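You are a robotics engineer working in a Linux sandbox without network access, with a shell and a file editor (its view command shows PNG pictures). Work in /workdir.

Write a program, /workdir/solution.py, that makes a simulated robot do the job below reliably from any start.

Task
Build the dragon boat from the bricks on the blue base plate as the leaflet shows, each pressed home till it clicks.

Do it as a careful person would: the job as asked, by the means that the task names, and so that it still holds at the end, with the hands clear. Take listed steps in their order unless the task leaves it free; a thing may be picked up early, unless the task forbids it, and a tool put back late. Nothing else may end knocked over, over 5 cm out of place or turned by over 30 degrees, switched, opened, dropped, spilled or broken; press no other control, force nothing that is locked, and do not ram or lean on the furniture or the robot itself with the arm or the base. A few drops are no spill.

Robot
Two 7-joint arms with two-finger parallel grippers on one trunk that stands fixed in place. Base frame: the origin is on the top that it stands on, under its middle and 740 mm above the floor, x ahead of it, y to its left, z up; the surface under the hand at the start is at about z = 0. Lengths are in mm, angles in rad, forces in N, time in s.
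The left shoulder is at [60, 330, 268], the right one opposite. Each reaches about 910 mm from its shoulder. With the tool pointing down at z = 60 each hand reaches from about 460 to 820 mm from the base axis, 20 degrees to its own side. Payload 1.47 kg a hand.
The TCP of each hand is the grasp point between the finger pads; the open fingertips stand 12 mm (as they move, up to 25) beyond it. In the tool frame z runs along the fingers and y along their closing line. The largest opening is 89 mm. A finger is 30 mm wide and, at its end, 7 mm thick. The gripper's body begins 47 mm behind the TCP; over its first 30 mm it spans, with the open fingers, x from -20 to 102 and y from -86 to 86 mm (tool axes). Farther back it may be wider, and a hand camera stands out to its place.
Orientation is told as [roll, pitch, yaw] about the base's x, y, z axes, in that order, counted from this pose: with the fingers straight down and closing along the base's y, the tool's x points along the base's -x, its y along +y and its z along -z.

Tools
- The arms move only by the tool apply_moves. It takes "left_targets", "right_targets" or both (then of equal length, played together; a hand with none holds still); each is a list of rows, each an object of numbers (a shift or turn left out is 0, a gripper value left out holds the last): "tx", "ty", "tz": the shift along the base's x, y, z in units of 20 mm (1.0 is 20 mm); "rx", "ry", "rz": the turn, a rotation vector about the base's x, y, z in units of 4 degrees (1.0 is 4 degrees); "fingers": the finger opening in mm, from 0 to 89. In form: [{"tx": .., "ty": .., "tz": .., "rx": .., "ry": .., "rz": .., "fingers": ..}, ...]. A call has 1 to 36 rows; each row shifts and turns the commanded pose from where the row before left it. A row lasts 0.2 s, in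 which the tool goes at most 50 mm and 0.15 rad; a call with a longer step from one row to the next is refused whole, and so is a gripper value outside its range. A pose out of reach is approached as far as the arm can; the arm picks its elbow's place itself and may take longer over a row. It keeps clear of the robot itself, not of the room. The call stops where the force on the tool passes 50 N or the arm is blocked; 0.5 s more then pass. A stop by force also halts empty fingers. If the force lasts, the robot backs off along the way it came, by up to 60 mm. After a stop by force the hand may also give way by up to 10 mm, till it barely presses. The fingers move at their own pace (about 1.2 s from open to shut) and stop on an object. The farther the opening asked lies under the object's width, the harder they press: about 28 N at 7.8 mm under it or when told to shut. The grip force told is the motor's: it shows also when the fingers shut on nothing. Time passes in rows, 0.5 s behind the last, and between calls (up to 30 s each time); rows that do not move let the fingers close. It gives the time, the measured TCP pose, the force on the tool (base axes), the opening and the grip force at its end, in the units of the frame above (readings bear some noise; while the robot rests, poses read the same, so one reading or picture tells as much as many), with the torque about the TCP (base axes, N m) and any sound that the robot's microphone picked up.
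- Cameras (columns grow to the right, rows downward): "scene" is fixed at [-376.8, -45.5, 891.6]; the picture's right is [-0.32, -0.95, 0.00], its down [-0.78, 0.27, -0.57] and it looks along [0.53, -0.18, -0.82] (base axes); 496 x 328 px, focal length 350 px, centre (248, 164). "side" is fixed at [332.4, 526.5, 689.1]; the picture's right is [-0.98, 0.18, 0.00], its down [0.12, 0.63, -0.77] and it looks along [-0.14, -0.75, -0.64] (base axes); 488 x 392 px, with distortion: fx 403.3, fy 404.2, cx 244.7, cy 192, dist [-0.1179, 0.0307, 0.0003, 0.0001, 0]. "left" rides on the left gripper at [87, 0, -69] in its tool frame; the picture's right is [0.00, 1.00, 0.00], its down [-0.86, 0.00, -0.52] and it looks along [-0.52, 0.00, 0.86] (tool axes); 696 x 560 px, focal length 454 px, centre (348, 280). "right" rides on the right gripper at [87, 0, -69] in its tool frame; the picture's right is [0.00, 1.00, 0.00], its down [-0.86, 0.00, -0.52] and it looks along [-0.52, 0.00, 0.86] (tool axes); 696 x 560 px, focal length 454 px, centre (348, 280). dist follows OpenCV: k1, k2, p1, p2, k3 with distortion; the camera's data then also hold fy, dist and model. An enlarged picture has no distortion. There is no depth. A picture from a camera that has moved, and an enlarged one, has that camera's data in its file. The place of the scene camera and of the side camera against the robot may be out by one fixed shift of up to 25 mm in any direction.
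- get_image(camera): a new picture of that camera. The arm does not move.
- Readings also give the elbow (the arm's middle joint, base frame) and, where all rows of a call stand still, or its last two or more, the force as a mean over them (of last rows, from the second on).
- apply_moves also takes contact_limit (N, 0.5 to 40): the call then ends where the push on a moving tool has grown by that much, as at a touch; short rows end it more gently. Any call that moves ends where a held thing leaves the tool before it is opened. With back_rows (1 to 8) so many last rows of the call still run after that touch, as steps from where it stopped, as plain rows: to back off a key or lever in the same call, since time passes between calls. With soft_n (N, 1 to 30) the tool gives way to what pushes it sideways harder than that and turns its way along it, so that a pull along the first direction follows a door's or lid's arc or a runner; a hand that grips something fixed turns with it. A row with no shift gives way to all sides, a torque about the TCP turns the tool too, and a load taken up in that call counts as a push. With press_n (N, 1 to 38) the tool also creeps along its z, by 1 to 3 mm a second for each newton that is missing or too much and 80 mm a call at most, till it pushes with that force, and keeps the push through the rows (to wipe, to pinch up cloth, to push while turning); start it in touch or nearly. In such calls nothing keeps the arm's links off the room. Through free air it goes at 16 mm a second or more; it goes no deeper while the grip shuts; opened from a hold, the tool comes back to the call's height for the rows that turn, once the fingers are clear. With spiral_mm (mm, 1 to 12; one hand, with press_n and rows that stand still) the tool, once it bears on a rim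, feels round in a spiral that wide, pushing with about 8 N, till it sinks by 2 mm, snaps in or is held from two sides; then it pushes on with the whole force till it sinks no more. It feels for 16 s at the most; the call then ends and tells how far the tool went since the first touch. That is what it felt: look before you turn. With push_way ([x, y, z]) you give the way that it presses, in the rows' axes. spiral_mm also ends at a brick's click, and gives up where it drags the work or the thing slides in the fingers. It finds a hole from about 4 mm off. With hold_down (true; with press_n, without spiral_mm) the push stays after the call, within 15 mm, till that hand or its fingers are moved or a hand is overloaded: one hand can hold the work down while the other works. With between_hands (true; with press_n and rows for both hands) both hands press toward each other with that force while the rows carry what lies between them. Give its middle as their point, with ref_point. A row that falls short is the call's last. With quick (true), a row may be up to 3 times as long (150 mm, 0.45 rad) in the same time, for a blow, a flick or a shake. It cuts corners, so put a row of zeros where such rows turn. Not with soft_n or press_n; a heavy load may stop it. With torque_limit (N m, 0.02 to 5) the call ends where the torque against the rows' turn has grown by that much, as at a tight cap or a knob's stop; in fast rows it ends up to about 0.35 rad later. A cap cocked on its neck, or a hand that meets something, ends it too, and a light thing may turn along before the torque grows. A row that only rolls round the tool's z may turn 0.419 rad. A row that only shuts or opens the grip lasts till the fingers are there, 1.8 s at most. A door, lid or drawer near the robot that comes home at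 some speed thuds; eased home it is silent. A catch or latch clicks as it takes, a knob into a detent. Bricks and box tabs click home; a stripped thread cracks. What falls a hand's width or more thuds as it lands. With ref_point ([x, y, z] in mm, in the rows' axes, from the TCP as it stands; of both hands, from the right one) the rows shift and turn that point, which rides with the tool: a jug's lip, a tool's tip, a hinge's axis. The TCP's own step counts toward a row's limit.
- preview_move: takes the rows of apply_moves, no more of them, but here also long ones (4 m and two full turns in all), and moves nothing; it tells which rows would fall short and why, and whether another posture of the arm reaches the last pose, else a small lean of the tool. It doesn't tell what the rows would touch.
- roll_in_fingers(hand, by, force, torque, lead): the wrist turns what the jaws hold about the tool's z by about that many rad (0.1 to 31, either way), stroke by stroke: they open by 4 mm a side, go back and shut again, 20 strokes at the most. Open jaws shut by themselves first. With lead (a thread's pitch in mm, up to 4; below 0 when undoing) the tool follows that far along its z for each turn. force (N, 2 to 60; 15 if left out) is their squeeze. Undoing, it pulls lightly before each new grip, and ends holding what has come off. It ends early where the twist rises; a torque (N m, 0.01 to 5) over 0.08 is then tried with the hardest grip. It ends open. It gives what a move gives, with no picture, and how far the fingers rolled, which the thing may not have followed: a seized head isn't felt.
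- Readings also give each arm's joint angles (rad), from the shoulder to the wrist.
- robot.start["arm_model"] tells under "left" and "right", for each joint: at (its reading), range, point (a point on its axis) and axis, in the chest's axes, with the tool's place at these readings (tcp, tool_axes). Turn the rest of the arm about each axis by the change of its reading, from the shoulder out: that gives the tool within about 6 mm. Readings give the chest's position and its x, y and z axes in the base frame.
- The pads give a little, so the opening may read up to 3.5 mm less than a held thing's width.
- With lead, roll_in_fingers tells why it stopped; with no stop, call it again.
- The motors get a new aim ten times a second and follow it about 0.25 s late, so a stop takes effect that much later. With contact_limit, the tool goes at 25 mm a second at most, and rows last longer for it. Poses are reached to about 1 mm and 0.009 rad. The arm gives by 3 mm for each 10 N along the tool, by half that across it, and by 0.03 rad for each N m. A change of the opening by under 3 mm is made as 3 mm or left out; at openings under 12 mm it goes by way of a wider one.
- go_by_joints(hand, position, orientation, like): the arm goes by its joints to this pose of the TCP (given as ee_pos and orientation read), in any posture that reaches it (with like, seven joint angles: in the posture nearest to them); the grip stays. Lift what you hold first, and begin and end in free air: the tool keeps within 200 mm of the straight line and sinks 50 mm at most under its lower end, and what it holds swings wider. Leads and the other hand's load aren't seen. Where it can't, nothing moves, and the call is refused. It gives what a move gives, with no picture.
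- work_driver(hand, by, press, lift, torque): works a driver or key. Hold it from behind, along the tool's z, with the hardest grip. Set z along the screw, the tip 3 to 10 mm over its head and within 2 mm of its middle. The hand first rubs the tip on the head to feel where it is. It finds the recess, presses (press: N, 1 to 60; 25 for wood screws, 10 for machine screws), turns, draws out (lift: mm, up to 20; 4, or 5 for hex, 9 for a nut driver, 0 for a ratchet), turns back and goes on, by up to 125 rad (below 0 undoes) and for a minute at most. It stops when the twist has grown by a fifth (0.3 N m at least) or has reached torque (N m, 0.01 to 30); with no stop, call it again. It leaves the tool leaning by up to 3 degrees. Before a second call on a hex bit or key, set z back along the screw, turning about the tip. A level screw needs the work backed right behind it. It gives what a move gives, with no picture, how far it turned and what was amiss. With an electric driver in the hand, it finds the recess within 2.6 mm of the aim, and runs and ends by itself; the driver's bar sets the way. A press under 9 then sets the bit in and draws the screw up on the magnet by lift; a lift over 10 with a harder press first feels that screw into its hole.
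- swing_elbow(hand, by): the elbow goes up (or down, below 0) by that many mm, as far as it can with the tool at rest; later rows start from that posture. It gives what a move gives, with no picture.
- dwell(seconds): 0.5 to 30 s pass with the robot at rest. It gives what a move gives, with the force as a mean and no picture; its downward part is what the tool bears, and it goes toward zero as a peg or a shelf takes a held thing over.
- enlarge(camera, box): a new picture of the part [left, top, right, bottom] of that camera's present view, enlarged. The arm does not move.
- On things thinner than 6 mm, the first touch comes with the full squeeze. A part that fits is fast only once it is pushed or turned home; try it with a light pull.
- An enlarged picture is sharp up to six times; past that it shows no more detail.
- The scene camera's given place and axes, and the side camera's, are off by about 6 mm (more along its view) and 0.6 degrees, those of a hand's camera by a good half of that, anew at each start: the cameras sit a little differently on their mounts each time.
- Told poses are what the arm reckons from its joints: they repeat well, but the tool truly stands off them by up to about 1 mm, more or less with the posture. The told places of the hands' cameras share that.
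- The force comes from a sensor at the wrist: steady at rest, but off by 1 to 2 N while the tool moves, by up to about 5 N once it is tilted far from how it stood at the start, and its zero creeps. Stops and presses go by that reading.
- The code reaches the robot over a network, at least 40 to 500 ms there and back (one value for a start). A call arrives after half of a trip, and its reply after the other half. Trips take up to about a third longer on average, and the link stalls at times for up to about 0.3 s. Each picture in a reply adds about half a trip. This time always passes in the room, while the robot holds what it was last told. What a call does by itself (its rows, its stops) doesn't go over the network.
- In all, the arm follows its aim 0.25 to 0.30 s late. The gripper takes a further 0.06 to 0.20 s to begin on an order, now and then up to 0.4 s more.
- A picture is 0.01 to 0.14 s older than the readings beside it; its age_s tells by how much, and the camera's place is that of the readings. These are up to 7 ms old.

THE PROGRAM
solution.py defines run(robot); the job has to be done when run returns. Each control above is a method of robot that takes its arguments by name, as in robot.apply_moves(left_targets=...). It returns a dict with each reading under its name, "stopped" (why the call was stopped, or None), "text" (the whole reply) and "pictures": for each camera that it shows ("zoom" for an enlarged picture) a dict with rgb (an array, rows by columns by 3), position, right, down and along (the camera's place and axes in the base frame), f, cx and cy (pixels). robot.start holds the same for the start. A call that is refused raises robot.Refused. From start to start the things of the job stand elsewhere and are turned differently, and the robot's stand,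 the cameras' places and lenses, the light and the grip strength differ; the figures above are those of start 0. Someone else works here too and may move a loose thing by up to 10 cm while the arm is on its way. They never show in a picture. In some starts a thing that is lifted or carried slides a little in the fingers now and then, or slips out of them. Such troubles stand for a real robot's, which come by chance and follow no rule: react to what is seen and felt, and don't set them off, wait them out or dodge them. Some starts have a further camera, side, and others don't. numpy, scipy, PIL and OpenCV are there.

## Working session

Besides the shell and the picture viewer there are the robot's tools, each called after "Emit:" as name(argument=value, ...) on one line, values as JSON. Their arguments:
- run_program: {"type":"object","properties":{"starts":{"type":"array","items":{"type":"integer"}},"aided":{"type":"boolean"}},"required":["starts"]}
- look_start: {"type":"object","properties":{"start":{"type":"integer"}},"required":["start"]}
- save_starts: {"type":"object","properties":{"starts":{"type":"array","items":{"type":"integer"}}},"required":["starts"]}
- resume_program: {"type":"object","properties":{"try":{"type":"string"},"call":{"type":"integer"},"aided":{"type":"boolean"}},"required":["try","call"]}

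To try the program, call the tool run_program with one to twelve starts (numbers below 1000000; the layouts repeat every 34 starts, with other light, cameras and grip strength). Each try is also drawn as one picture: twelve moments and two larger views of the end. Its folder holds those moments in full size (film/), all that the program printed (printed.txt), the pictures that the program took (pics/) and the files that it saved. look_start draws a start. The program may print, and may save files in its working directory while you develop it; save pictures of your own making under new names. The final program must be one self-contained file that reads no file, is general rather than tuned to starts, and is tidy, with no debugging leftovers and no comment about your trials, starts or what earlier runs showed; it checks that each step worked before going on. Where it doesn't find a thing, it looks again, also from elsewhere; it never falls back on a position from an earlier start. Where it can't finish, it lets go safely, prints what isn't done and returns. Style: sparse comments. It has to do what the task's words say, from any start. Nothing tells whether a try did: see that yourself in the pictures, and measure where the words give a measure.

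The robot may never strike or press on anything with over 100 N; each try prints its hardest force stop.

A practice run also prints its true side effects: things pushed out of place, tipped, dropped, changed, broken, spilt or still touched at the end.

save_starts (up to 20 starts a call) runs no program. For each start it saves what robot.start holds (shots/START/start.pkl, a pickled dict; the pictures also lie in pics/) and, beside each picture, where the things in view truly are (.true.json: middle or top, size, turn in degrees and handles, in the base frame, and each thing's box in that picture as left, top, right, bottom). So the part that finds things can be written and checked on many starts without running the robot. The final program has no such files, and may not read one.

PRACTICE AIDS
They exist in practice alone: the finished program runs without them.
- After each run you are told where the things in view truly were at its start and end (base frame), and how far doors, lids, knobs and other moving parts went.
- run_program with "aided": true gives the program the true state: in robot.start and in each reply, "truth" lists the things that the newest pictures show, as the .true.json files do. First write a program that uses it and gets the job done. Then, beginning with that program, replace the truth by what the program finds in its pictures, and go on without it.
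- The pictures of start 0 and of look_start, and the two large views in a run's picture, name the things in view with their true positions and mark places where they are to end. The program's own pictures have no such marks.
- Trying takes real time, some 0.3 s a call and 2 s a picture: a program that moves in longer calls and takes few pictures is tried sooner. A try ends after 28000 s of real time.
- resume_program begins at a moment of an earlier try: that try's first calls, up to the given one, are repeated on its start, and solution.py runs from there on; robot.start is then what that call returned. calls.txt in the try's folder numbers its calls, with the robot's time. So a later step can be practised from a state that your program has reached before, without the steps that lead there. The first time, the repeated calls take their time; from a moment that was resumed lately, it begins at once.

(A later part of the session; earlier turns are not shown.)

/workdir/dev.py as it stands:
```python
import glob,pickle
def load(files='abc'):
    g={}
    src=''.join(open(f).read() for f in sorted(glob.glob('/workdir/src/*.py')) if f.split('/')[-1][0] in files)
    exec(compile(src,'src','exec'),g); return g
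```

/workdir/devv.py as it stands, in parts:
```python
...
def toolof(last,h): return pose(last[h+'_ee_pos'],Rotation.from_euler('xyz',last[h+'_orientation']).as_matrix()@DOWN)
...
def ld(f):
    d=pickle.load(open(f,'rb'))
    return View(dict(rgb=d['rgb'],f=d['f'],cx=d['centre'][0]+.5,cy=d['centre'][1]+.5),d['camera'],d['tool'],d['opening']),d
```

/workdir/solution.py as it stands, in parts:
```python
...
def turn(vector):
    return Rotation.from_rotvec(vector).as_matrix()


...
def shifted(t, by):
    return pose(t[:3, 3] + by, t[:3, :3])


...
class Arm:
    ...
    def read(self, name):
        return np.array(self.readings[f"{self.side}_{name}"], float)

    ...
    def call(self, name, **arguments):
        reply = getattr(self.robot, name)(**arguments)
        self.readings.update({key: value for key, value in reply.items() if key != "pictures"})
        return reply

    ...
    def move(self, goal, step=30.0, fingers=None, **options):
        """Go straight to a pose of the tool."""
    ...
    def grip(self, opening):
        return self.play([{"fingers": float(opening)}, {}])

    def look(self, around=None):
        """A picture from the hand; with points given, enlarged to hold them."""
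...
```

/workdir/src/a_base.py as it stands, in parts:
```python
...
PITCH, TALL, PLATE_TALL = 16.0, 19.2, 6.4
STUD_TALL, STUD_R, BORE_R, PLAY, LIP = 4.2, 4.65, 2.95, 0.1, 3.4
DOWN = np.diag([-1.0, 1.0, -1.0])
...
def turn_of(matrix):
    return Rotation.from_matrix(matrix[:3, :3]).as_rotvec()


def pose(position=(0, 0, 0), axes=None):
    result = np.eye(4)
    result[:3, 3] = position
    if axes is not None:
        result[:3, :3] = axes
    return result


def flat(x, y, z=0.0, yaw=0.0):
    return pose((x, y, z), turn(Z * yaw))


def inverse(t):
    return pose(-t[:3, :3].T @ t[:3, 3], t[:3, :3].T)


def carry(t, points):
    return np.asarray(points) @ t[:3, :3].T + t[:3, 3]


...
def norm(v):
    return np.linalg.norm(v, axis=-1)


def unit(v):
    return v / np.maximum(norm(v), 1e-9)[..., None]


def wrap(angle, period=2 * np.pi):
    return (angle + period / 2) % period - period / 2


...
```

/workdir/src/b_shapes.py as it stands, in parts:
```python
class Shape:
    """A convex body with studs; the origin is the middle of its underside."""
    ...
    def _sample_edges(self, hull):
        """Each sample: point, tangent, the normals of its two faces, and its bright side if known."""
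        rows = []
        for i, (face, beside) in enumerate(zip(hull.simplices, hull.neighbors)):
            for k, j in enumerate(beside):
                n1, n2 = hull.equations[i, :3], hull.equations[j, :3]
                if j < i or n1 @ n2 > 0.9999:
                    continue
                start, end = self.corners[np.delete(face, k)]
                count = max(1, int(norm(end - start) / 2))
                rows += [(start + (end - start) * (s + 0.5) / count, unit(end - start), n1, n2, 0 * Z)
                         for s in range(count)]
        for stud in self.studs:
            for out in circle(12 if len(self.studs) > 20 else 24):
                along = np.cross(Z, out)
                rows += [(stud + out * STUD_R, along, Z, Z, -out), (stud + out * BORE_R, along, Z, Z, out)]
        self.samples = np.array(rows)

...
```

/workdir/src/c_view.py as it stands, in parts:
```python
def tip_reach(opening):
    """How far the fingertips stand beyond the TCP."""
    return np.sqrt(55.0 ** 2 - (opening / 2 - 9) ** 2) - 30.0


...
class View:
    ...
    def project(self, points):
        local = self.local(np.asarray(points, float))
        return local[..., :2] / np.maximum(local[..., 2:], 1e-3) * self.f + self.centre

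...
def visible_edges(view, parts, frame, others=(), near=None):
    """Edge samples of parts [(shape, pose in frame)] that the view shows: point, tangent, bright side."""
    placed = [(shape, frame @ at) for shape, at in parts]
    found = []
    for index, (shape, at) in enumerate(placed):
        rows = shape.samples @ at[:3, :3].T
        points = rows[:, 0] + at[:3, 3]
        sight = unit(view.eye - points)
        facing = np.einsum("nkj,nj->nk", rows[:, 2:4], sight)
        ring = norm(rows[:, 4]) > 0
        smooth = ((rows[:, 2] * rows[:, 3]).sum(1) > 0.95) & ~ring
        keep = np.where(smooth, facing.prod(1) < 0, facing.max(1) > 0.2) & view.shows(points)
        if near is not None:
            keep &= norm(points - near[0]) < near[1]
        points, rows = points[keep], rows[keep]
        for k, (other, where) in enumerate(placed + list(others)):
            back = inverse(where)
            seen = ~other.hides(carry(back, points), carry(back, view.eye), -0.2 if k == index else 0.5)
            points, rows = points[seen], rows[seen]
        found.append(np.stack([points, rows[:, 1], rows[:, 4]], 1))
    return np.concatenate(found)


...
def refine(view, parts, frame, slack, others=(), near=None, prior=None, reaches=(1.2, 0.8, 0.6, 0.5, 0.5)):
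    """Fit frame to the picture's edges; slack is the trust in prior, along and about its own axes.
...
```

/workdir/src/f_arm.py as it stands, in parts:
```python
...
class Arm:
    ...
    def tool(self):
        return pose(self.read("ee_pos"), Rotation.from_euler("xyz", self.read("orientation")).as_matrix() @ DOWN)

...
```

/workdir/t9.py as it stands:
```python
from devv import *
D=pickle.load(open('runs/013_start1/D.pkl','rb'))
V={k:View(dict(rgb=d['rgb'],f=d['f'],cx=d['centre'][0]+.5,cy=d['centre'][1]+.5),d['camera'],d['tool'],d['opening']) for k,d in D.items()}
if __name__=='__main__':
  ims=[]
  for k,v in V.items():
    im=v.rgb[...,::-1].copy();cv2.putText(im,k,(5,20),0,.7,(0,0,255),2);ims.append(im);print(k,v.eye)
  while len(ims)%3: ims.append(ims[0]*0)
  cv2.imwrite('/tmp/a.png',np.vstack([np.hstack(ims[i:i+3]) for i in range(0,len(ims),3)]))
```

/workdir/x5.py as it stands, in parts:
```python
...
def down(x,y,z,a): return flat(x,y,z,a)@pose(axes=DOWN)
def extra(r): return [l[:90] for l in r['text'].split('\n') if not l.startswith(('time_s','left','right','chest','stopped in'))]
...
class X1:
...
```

```bash
cd /workdir
cat > src/d_chain.py <<'E'


class Chain:
    """The kinematics of one arm, for many postures at once."""

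    def __init__(self, model, chest):
        self.at = np.array(model["at"], float)
        self.low, self.high = np.array(model["range"], float).T
        self.points = carry(chest, model["point"])
        self.axes = unit(np.array(model["axis"], float) @ chest[:3, :3].T)
        self.tool = chest @ pose(model["tcp"], Rotation.from_matrix(np.array(model["tool_axes"]).T).as_matrix())
        self.shoulder = self.points[0]
        self.cross = np.array([np.cross(axis, np.eye(3)).T for axis in self.axes])

    def links(self, postures):
        """How each link has moved from where the model tells it: (postures, 7, 4, 4)."""
        angles = (postures - self.at)[..., None, None]
        axes = np.eye(3) + np.sin(angles) * self.cross + (1 - np.cos(angles)) * (self.cross @ self.cross)
        result = np.tile(np.eye(4), (len(postures), 7, 1, 1))
        result[..., :3, :3] = axes
        result[..., :3, 3] = self.points - (axes @ self.points[..., None])[..., 0]
        for joint in range(1, 7):
            result[:, joint] = result[:, joint - 1] @ result[:, joint]
        return result

    def tools(self, postures):
        return self.links(postures)[:, 6] @ self.tool

    def solve(self, goals, seeds, rounds=22):
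        """Postures near the seeds that bring the tool to the goals, and which of them do."""
        postures = np.array(seeds, float)
        free = self.high - self.low > 6
        for left in range(rounds, -1, -1):
            links = self.links(postures)
            tools = links[:, 6] @ self.tool
            spins = Rotation.from_matrix(goals[:, :3, :3] @ tools[:, :3, :3].transpose(0, 2, 1)).as_rotvec()
            errors = np.c_[(goals - tools)[:, :3, 3] / 300, spins]
            if not left or norm(errors).max() < 1e-3:
                break
            axes = (links[..., :3, :3] @ self.axes[..., None])[..., 0]
            points = (links[..., :3, :3] @ self.points[..., None])[..., 0] + links[..., :3, 3]
            rates = np.concatenate([np.cross(axes, tools[:, None, :3, 3] - points) / 300, axes], 2)
            pull = np.linalg.solve(rates.transpose(0, 2, 1) @ rates + 2e-3 * np.eye(6), errors[..., None])
            steps = (rates @ pull)[..., 0]
            postures += steps / np.maximum(1, np.abs(steps).max(1, keepdims=True) / 0.5)
            postures = np.where(free, postures, postures.clip(self.low + 0.05, self.high - 0.05))
        inside = ((postures > self.low + 0.04) & (postures < self.high - 0.04)).all(1)
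        return postures, (norm(errors) < 4e-3) & inside

    def reach(self, goals, twists=(0, -0.6, 0.6)):
        """For each goal and each twist of the elbow: a posture, and whether it gets there."""
        goals = np.repeat(goals, len(twists), 0)
        wrists = goals[:, :3, 3] - 250 * goals[:, :3, 2] - self.shoulder
        bend = np.clip((700 - norm(wrists)) / 500, 0, 1)
        seeds = np.zeros((len(goals), 7))
        seeds[:, 2] = np.resize(twists, len(goals))
        seeds[:, 0] = np.arctan2(wrists[:, 1], wrists[:, 0]) * self.axes[0, 2] - seeds[:, 2]
        seeds[:, 1], seeds[:, 3], seeds[:, 5] = 0.9 - 1.2 * bend, 1.1 + 1.6 * bend, 1.1
        between = self.tools(seeds)[:, :3, :3].transpose(0, 2, 1) @ goals[:, :3, :3]
        seeds[:, 6] = np.arctan2(between[:, 1, 0], between[:, 0, 0]) * np.sign(self.axes[6] @ self.tool[:3, 2])
        postures, _ = self.solve(goals, seeds)
        postures[:, ::2] = wrap(postures[:, ::2])
        postures, good = self.solve(goals, postures, 0)
        return postures.reshape(-1, len(twists), 7), good.reshape(-1, len(twists))
E
cat > t11.py <<'E'
from devv import *
st=pickle.load(open('shots/0/start.pkl','rb'));ch=pose(st['chest position'],np.array(st['chest axes']).T)
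for h in('left','right'):
    C=Chain(st['arm_model'][h],ch);print(C.tools(np.array([st[h+'_joint angles']]))[0][:3].ravel(),toolof(st,h)[:3].ravel())
    G=np.array([flat(C.shoulder[0]+r,C.shoulder[1],32,a)@pose(axes=DOWN) for r in (110,150,180,220,300,400,500,600,700,720,740) for a in (0,)])
    t=time.time();q,ok=C.reach(G);print(time.time()-t)
    for g,a,b in zip(G,q,ok): print(g[0,3]-60,a[0],a[2],b*1)
E
python t11.py
```

```text
[ -1.    -0.     0.   384.04  -0.     1.    -0.   -77.35  -0.    -0.    -1.   325.15] [ -1.   -0.    0.  384.2  -0.    1.   -0.  -77.3  -0.   -0.   -1.  325. ]
0.006108522415161133
109.9 [ 0.   -1.97 -0.    3.11 -0.    1.91 -3.14] [-0.21 -1.97  0.16  3.11  0.16  1.94  2.95] [0 0 0]
149.9 [ 0.   -1.97  0.    3.11  0.    1.67 -3.14] [ 0.31 -1.97  0.45  3.11  0.38  1.77 -3.06] [0 0 0]
179.9 [ 0.   -0.78  0.    3.11  0.    0.64 -3.14] [-0.23 -0.77  0.55  3.11  0.62  0.68  2.82] [0 0 0]
219.89999999999998 [-0.   -0.41  0.    3.11 -0.    0.43 -3.14] [-0.32 -0.44  0.49  3.11  0.45  0.47  2.86] [0 1 1]
299.9 [-0.   -0.11  0.    2.85 -0.    0.39 -3.14] [-0.56 -0.13  0.6   2.85  0.19  0.4   3.01] [0 1 1]
399.9 [ 0.    0.16 -0.    2.51 -0.    0.47 -3.14] [-0.58  0.19  0.56  2.5  -0.22  0.48 -2.98] [0 1 1]
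499.9 [ 0.    0.41 -0.    2.12 -0.    0.61 -3.14] [-0.44  0.45  0.44  2.12 -0.32  0.64 -2.91] [0 1 1]
599.9 [ 0.    0.68 -0.    1.67 -0.    0.8  -3.14] [-0.31  0.72  0.37  1.66 -0.33  0.83 -2.94] [0 1 1]
699.9 [ 0.    1.08 -0.    0.96 -0.    1.11 -3.14] [-0.16  1.1   0.32  0.95 -0.31  1.13 -3.02] [0 0 0]
719.9 [ 0.    1.25  0.    0.64 -0.    1.25 -3.14] [-0.1   1.26  0.31  0.63 -0.31  1.27 -3.05] [0 0 0]
739.9 [-0.    1.45  0.    0.27 -0.    1.42 -3.14] [-0.04  1.3   0.15  0.54 -0.16  1.29 -3.1 ] [0 0 0]
[  -1.     -0.      0.    549.13   -0.      1.      0.   -330.     -0.      0.     -1.    215.91] [  -1.     0.     0.   549.5    0.     1.     0.  -330.2    0.     0.    -1.   215.9]
0.005858182907104492
109.9 [-0.   -1.97 -0.    3.11 -0.    1.91  3.14] [-0.21 -1.97  0.16  3.11  0.16  1.94  2.95] [0 0 0]
149.9 [-0.   -1.97 -0.    3.11 -0.    1.67 -3.14] [ 0.31 -1.97  0.45  3.11  0.38  1.77 -3.06] [0 0 0]
179.9 [-0.   -0.78 -0.    3.11 -0.    0.64 -3.14] [-0.23 -0.77  0.55  3.11  0.62  0.68  2.82] [0 0 0]
219.89999999999998 [-0.   -0.41 -0.    3.11 -0.    0.43 -3.14] [-0.32 -0.44  0.49  3.11  0.45  0.47  2.86] [0 1 1]
299.9 [-0.   -0.11 -0.    2.85 -0.    0.4  -3.14] [-0.56 -0.13  0.6   2.85  0.19  0.4   3.01] [0 1 1]
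399.9 [ 0.    0.16 -0.    2.51 -0.    0.47 -3.14] [-0.58  0.19  0.56  2.5  -0.22  0.48 -2.98] [0 1 1]
499.9 [ 0.    0.41 -0.    2.12 -0.    0.61 -3.14] [-0.44  0.45  0.44  2.11 -0.32  0.64 -2.91] [0 1 1]
599.9 [ 0.    0.68 -0.    1.67 -0.    0.8  -3.14] [-0.31  0.72  0.37  1.66 -0.33  0.83 -2.94] [0 1 1]
699.9 [ 0.    1.07 -0.    0.96 -0.    1.11 -3.14] [-0.16  1.1   0.32  0.95 -0.31  1.13 -3.02] [0 0 0]
719.9 [ 0.    1.24 -0.    0.64 -0.    1.25 -3.14] [-0.1   1.26  0.31  0.64 -0.31  1.27 -3.05] [0 0 0]
739.9 [ 0.    1.45 -0.    0.27 -0.    1.42 -3.14] [-0.04  1.3   0.15  0.55 -0.16  1.29 -3.1 ] [0 0 0]
```

```bash
cd /workdir; cat > e6.py <<'E'
def run(robot):
    import pickle
    s=X1(robot,'left');A=s.A;O=s.O;out={};st=robot.start;ch=pose(st['chest position'],np.array(st['chest axes']).T)
    for a in (A,O): a.C=Chain(st['arm_model'][a.side],ch)
    def goq(A,T,tw=(0,)):
        q,ok=A.C.reach(T[None],tw);q=q[0,0]
        t=A.read('ee_pos');t0=s.rd['time_s']
        try: r=A.call('go_by_joints',hand=A.side,position=T[:3,3].tolist(),orientation=Rotation.from_matrix(T[:3,:3]@DOWN).as_euler('xyz').tolist(),like=q.tolist());A.aim=T
        except robot.Refused as e: print('refused',q,ok,e);return
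        print(ok,q,A.joints-q,A.tool[:3,3]-T[:3,3],round(r['time_s']-t0,1),extra(r))
    def shot(name):
        v=A.look();out[name]=dict(rgb=v.rgb,f=v.f,centre=v.centre,camera=v.camera,tool=v.tool,opening=v.opening,q=O.joints,o=O.opening,T=O.tool)
    goq(O,down(330,-150,120,-.3));goq(A,pose([300,220,330],turn(-Z*1.5)@turn(-Y*.9)@DOWN));shot('a')
    goq(O,down(330,-150,120,1.57));shot('b');O.grip(32);shot('c')
    goq(O,down(330,-150,120,-1.57),(.6,));O.grip(0);shot('d')
    goq(A,pose([330,360,420],turn(-Z*1.7)@turn(-Y*.9)@DOWN));goq(O,down(330,-150,120,-1.57),(-1.2,));shot('e')
    goq(O,down(330,-330,120,-.4));shot('f');goq(O,down(330,-330,120,.4));goq(O,down(300,-330,520,.4));goq(O,down(-100,-600,300,.4))
    goq(O,down(270,-330,40,3.1));O.move(shifted(O.aim,X*300));print(O.joints,O.tool[:3,3]);O.move(shifted(O.aim,Z*100+Y*-100));print(O.joints)
    pickle.dump(out,open('D.pkl','wb'))
E
cat src/[abcdf]*.py x5.py e6.py > solution.py
```

```text
(no output)
```

Emit:
run_program(starts=[1], aided=true)

```text
start 1: the program ran to its end; ended at 55 s after 21 calls; force stops 0; side effects: none; picture: runs/014_start1/film.png
truly, at the start (base frame, mm): blue base plate middle [303.0, 55.0, 5.0], turned -90.0 degrees; red two-by-four brick middle [282.0, 280.0, 12.0], turned 103.0 degrees; red two-by-four brick middle [335.0, 424.0, 12.0], turned 73.0 degrees; red two-by-three brick middle [297.0, -148.0, 12.0], turned 86.0 degrees; red two-by-three brick middle [336.0, 529.0, 12.0], turned -140.0 degrees; yellow round brick middle [329.0, 190.0, 12.0], turned 140.0 degrees; brown one-by-six brick middle [206.0, 106.0, 12.0], turned -118.0 degrees; brown one-by-six brick middle [162.0, 202.0, 12.0], turned 1.0 degrees; green two-by-two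 sloped brick middle [110.0, -127.0, 12.0], turned 155.0 degrees; green two-by-two brick middle [483.0, -159.0, 12.0], turned -93.0 degrees; green two-by-three brick middle [190.0, -19.0, 12.0], turned 118.0 degrees; orange two-by-two sloped brick middle [208.0, -190.0, 12.0], turned 33.0 degrees; white round brick middle [277.0, 500.0, 12.0], turned -123.0 degrees; white round brick middle [355.0, 341.0, 12.0], turned 36.0 degrees; leaflet middle [571.0, 144.0, 133.0], turned -89.0 degrees
truly, at the end (base frame, mm): blue base plate middle [303.0, 55.0, 5.0], turned -90.0 degrees; red two-by-four brick middle [282.0, 280.0, 12.0], turned 103.0 degrees; red two-by-four brick middle [335.0, 424.0, 12.0], turned 73.0 degrees; red two-by-three brick middle [297.0, -148.0, 12.0], turned 86.0 degrees; red two-by-three brick middle [336.0, 529.0, 12.0], turned -140.0 degrees; yellow round brick middle [329.0, 190.0, 12.0], turned 140.0 degrees; brown one-by-six brick middle [206.0, 106.0, 12.0], turned -118.0 degrees; brown one-by-six brick middle [162.0, 202.0, 12.0], turned 1.0 degrees; green two-by-two sloped brick middle [110.0, -127.0, 12.0], turned 155.0 degrees; green two-by-two brick middle [483.0, -159.0, 12.0], turned -93.0 degrees; green two-by-three brick middle [190.0, -19.0, 12.0], turned 118.0 degrees; orange two-by-two sloped brick middle [208.0, -190.0, 12.0], turned 33.0 degrees; white round brick middle [277.0, 500.0, 12.0], turned -123.0 degrees; white round brick middle [355.0, 341.0, 12.0], turned 36.0 degrees
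[[ True]] [ 0.59 -0.32 -0.    2.71 -0.    0.76 -2.25] [-0.03  0.    0.03  0.    0.02 -0.   -0.02] [ 0.7 -0.2 -0.5] 1.8 []
[[ True]] [-0.37 -0.84 -0.    2.63  0.85  1.66  1.21] [ 0.02 -0.   -0.01 -0.   -0.01 -0.01  0.01] [-0.2  0.3  0.2] 5.2 []
[[ True]] [ 0.59 -0.32  0.    2.71  0.    0.76  2.16] [ 0.01  0.   -0.01  0.   -0.01 -0.    0.  ] [ 0.3 -0.1 -0.2] 6.7 []
[[ True]] [ 0.02 -0.38  0.59  2.7   0.29  0.79 -1.21] [ 0.01  0.   -0.01  0.   -0.   -0.    0.  ] [0.2 0.3 0. ] 5.4 []
[[ True]] [-0.76 -0.32  0.04  1.97  0.67  2.14  0.89] [-0. -0.  0.  0. -0. -0. -0.] [-0.1  0.2 -0.3] 2.4 []
[[ True]] [ 1.59 -0.58 -1.02  2.67 -0.63  0.91 -0.5 ] [-0.05  0.03  0.05  0.01  0.04 -0.03 -0.04] [0.5 0.1 0.2] 2.8 []
[[ True]] [ 0.   -0.55 -0.    2.88 -0.    0.82 -2.74] [ 0.03 -0.   -0.03  0.   -0.03  0.    0.02] [-0.4  0.  -0.1] 4.1 []
[[ True]] [-0.   -0.55  0.    2.88  0.    0.82  2.74] [-0.05 -0.    0.06  0.    0.04 -0.   -0.03] [ 0.  -0.1 -0.2] 7.8 []
[[ True]] [ 0.   -0.55  0.    1.66  0.    2.03  2.74] [-0.01 -0.01  0.    0.    0.   -0.   -0.  ] [-0.7  0.   0.5] 2.4 []
[[ True]] [-2.11 -0.57 -0.    2.35 -0.    1.36  0.64] [ 0.06  0.   -0.05 -0.   -0.02  0.    0.02] [-0.2  0.4 -0.6] 3.6 []
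[[False]] [ 0.   -0.53 -0.    3.11 -0.    0.51  0.04] [ 0.02  0.   -0.03  0.05 -0.04 -0.01  0.03] [-0.9  0.4 -0.7] 3.4 []
[ 0.03  0.42 -0.03  2.08  0.02  0.65  0.03] [ 570.8 -330.    40.4]
[-0.11  0.26 -0.09  1.98  0.03  0.9  -0.17]
```

```bash
cd /workdir; sed -i 's/013_start1/014_start1/' t9.py; python t9.py
```

```text
a [291.7 328.5 305.6]
b [291.7 328.5 305.6]
c [291.7 328.5 305.6]
d [291.7 328.5 305.6]
e [343.9 467.3 394.8]
f [343.9 467.3 394.8]
```

View /tmp/a.png

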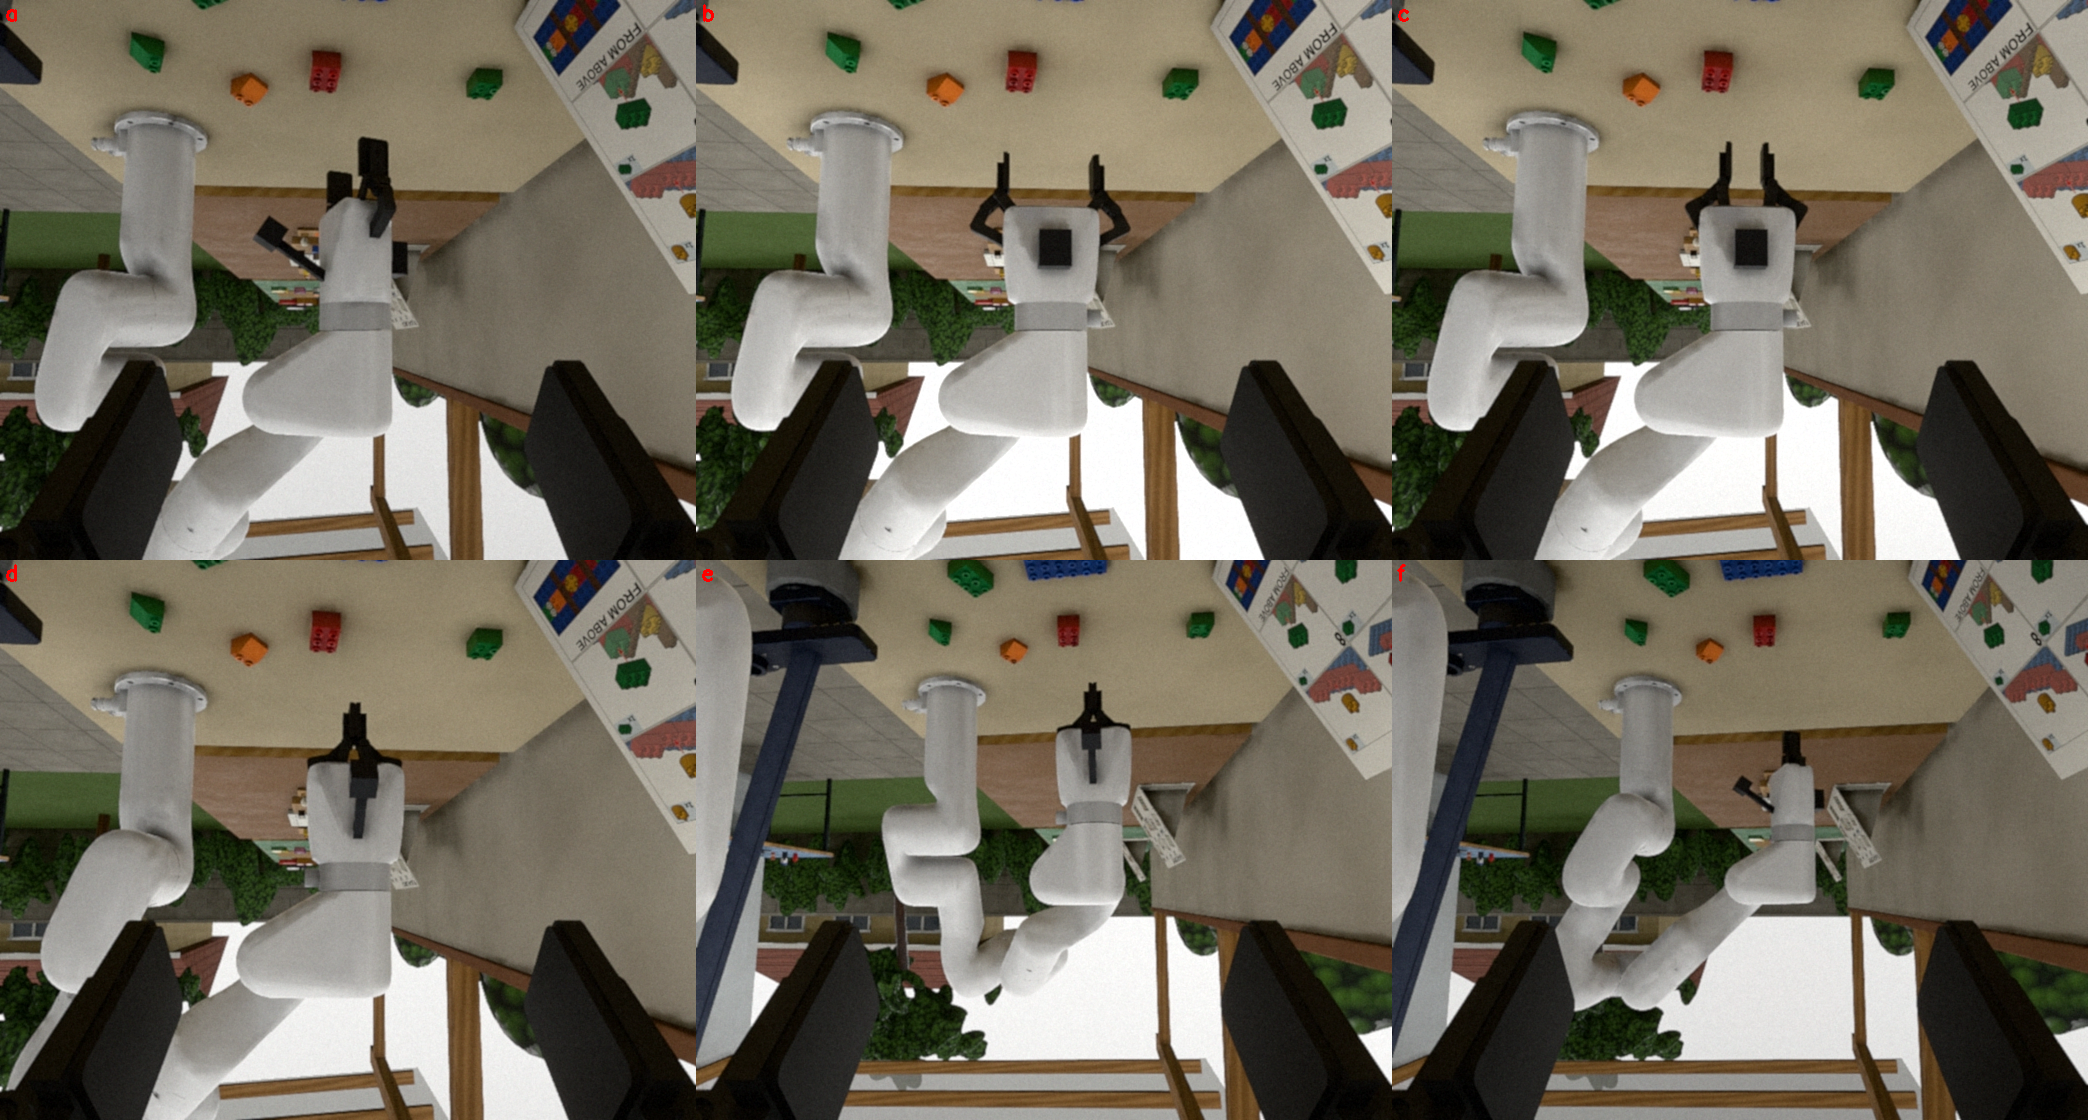

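```bash
cd /workdir; cat > src/e_room.py <<'E'


def beads(start, end, radius, last=None):
    """Spheres (x, y, z, radius) that fill a rod."""
    start, end = np.r_[start, radius], np.r_[end, radius if last is None else last]
    return np.linspace(start, end, int(np.ceil(norm((end - start)[:3]) / radius * 1.2)) + 1)


def link_spheres(chain):
    """Spheres round the links, and the link that each one rides on."""
    shoulder, _, upper, elbow, wrist, _, flange = chain.points
    axes = chain.axes
    forearm = axes[4] * np.sign(axes[4] @ (wrist - elbow))
    knee = wrist - forearm * (forearm @ (wrist - elbow))
    crown = flange - chain.tool[:3, 2] * 97
    middle = shoulder + 0.55 * (upper - shoulder)
    rods = [
        (1, beads(shoulder, shoulder + 85 * axes[1], 50)),
        (1, beads(shoulder + 85 * axes[1], middle + 60 * axes[1], 50)),
        (2, beads(middle, upper, 48)),
        (2, beads(elbow, elbow - 60 * axes[3], 52)),
        (3, beads(elbow - 60 * axes[3], knee + 70 * forearm - 45 * axes[3], 48)),
        (4, beads(knee + 90 * forearm, wrist - 110 * forearm, 48)),
        (4, beads(wrist - 110 * forearm, wrist + 20 * axes[5], 48)),
        (5, beads(wrist - 30 * axes[5], crown, 46)),
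        (5, beads(crown, flange, 43)),
    ]
    return np.concatenate([rod for _, rod in rods]), np.concatenate([[link] * len(rod) for link, rod in rods])


def hand_spheres(opening):
    """Spheres round the hand in the tool frame; the first ones are the fingers' ends."""
    inner, tip = opening / 2, tip_reach(opening)
    ends = [(x, inner + 3.3, tip - z, 4.5) for x in (-11.5, -4, 4, 11.5) for z in (4.5, 11)]
    ends += [(x, inner + 6, tip - z, 8.5) for x in (-7.5, 7.5) for z in (21, 32)]
    half = np.r_[ends, beads((0, inner + 12, tip - 46), (0, inner + 28, tip - 68), 16),
                 [(0, 32, -68, 23), (12, 20, -88, 32), (-8, 20, -88, 32), (0, 16, -122, 40)]]
    both = np.stack([half, half * [1, -1, 1, 1]], 1).reshape(-1, 4)
    return np.r_[both, [(0, 0, -68, 23), (92, 0, -78, 23), (-42, 0, -100, 24)], beads((72, 0, -98), (45, 0, -118), 12)]
E
cat > t12.py <<'E'
from t9 import *
st=pickle.load(open('shots/1/start.pkl','rb'));ch=pose(st['chest position'],np.array(st['chest axes']).T);C=Chain(st['arm_model']['right'],ch)
S,L=link_spheres(C);print(len(S),len(hand_spheres(30)));ims=[]
for k,v in V.items():
    d=D[k];im=cv2.resize(v.rgb[...,::-1],None,fx=1.3,fy=1.3);links=C.links(d['q'][None])[0];hs=hand_spheres(d['o'])
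    pts=np.r_[np.einsum('nij,nj->ni',links[L][:,:3,:3],S[:,:3])+links[L][:,:3,3],carry(d['T'],hs[:,:3])];rad=np.r_[S[:,3],hs[:,3]]
    m=np.zeros(im.shape[:2],np.uint8)
    for p,r in zip(pts,rad):
        cv2.fillConvexPoly(m,cv2.convexHull((v.project(p+r*unit(np.random.randn(300,3)))*1.3).astype(np.int32)),255)
    cv2.drawContours(im,cv2.findContours(m,cv2.RETR_LIST,cv2.CHAIN_APPROX_NONE)[0],-1,(0,0,255),1);ims.append(im[100:,:620])
cv2.imwrite('/tmp/a.png',np.vstack([np.hstack(ims[i:i+3]) for i in range(0,len(ims),3)]))
E
python t12.py
```

```text
38 48
```

View /tmp/a.png

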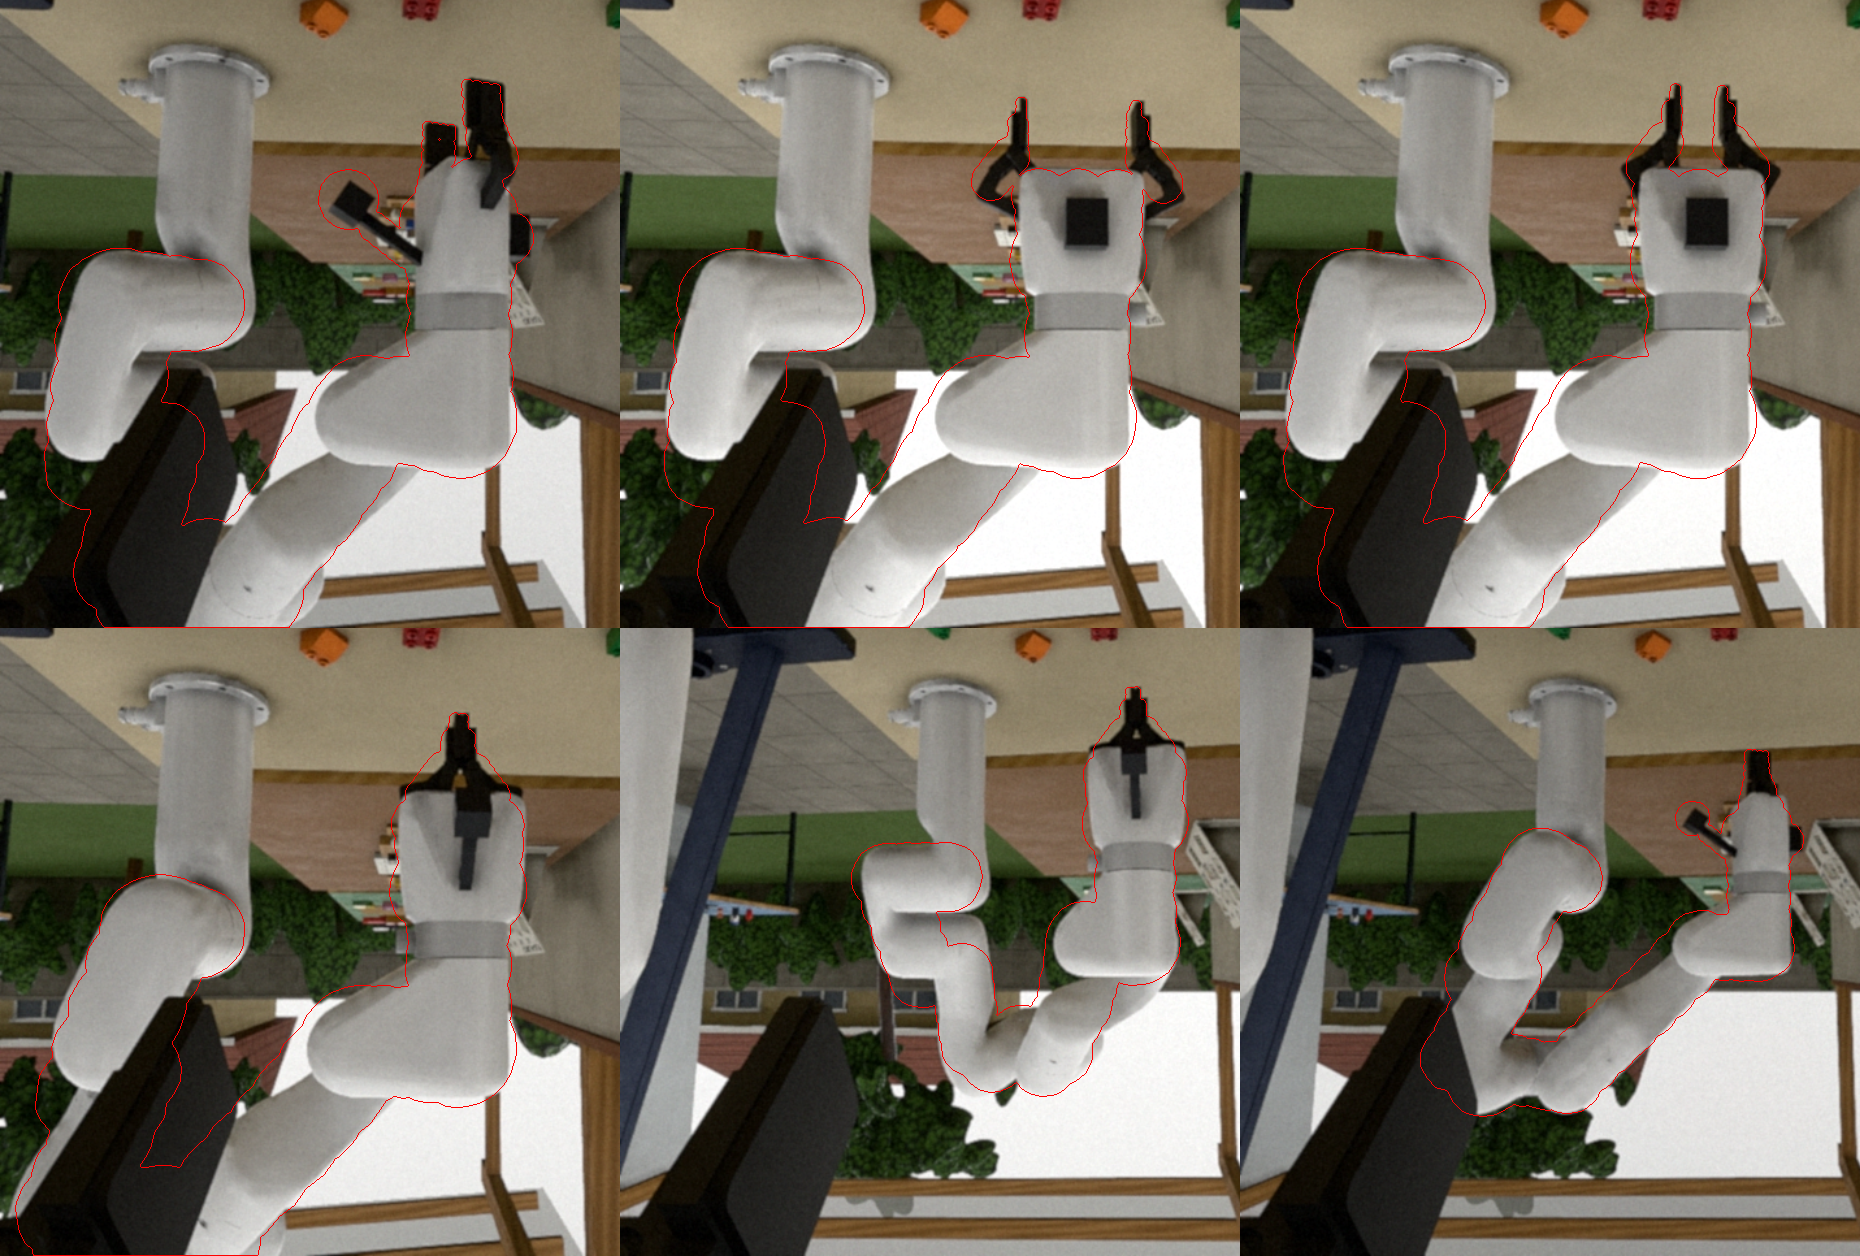

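```bash
cd /workdir; python - <<'E'
s=open('src/e_room.py').read()
s=s.replace("(0, inner + 28, tip - 68), 16)","(0, 40 + 0.68 * inner, tip - 70), 16)").replace("beads(wrist - 110 * forearm, wrist + 20 * axes[5], 48)","beads(wrist - 110 * forearm, wrist + 35 * axes[5], 48)").replace("beads(wrist - 30 * axes[5], crown, 46)","beads(wrist - 25 * axes[5], crown, 46)").replace("middle + 60 * axes[1], 50)","middle + 75 * axes[1], 50)")
open('src/e_room.py','w').write(s)
s=open('src/a_base.py').read()
s=s.replace("STUD_TALL, STUD_R, BORE_R, PLAY, LIP = 4.2, 4.65, 2.95, 0.1, 3.4","STUD_TALL, STUD_R, BORE_R, PLAY, BEVEL, LIP = 4.2, 4.65, 2.85, 0.1, 0.15, 3.4")
open('src/a_base.py','w').write(s)
s=open('src/b_shapes.py').read()
s=s.replace("start, end = self.corners[np.delete(face, k)]\n","start, end = self.corners[np.delete(face, k)] - (n1 + n2) * BEVEL * (1 - n1 @ n2)\n")
s=s.replace("-0.2 if k","-0.2 if k")
open('src/b_shapes.py','w').write(s)
s=open('src/c_view.py').read()
s=s.replace("-0.2 if k == index else 0.5","-0.45 if k == index else 0.5")
open('src/c_view.py','w').write(s)
E
cat > t13.py <<'E'
import devv
from devv import *
import glob
fs=sorted(glob.glob('runs/012_start6/v*.pkl'));I=np.eye(4)
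def slot(c,r,lv,yaw=0): return flat((c-5.5)*16,(r-2.5)*16,PLATE_TALL+lv*TALL,yaw)
def vec(T): return np.r_[T[:3,3],np.degrees(turn_of(T))]
g=Shape.__init__.__globals__
for bev,bore,sr in [(0,2.95,4.65),(.15,2.95,4.65),(.15,2.85,4.65),(.15,2.75,4.65),(.2,2.8,4.65),(.25,2.8,4.65),(.2,2.8,4.6),(.2,2.8,4.7),(.2,2.7,4.7)]:
  g.update(BEVEL=bev,BORE_R=bore,STUD_R=sr);sh=Shape('red',4,2);PL=Shape('blue',12,6,tall=PLATE_TALL);out=[]
  for f in [fs[-1],fs[-2],fs[-3],fs[16]]:
    v,d=ld(f);H=v.tool@d['held'];P=d['P']
    H,a,n=refine(v,[(sh,I)],H,[5,5,5,.01,.05,.01],reaches=(.8,.6,.5,.5))
    P,a2,n2=refine(v,[(PL,I)],P,[5,5,5,.01,.01,.05],[(sh,H)],reaches=(.8,.6,.5,.5))
    out.append(vec(inverse(P@slot(3.5,2.5,0))@H)[[0,2,4]])
  print(bev,bore,sr,*out,f'{a:.2f} {a2:.2f}')
E
python t13.py
```

```text
0 2.95 4.65 [ 0.51 -0.37 -0.26] [ 0.5  -0.27 -0.29] [ 0.38  3.24 -0.04] [ 0.46  3.18 -0.26] 0.91 0.77
0.15 2.95 4.65 [ 0.04  0.03 -0.  ] [ 0.06  0.04 -0.08] [-0.08  3.56  0.18] [-0.03  3.53 -0.04] 0.89 0.86
0.15 2.85 4.65 [-0.03  0.09 -0.  ] [-0.    0.06 -0.02] [-0.09  3.55  0.17] [-0.04  3.52 -0.03] 0.84 0.77
0.15 2.75 4.65 [-0.25  0.26  0.12] [-0.14  0.13  0.12] [-0.21  3.62  0.27] [-0.17  3.57  0.12] 0.74 0.65
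0.2 2.8 4.65 [-0.18  0.17  0.07] [-0.11  0.07  0.08] [-0.21  3.57  0.24] [-0.18  3.52  0.1 ] 0.77 0.73
0.25 2.8 4.65 [-0.19  0.14  0.07] [-0.13  0.03  0.1 ] [-0.25  3.55  0.26] [-0.22  3.49  0.14] 0.75 0.75
0.2 2.8 4.6 [-0.18  0.22  0.04] [-0.12  0.13  0.08] [-0.2   3.61  0.23] [-0.18  3.56  0.14] 0.78 0.75
0.2 2.8 4.7 [-0.21  0.16  0.09] [-0.11  0.05  0.05] [-0.24  3.56  0.25] [-0.18  3.5   0.05] 0.76 0.68
0.2 2.7 4.7 [-0.39  0.29  0.21] [-0.28  0.14  0.18] [-0.37  3.63  0.33] [-0.34  3.57  0.2 ] 0.68 0.59
```

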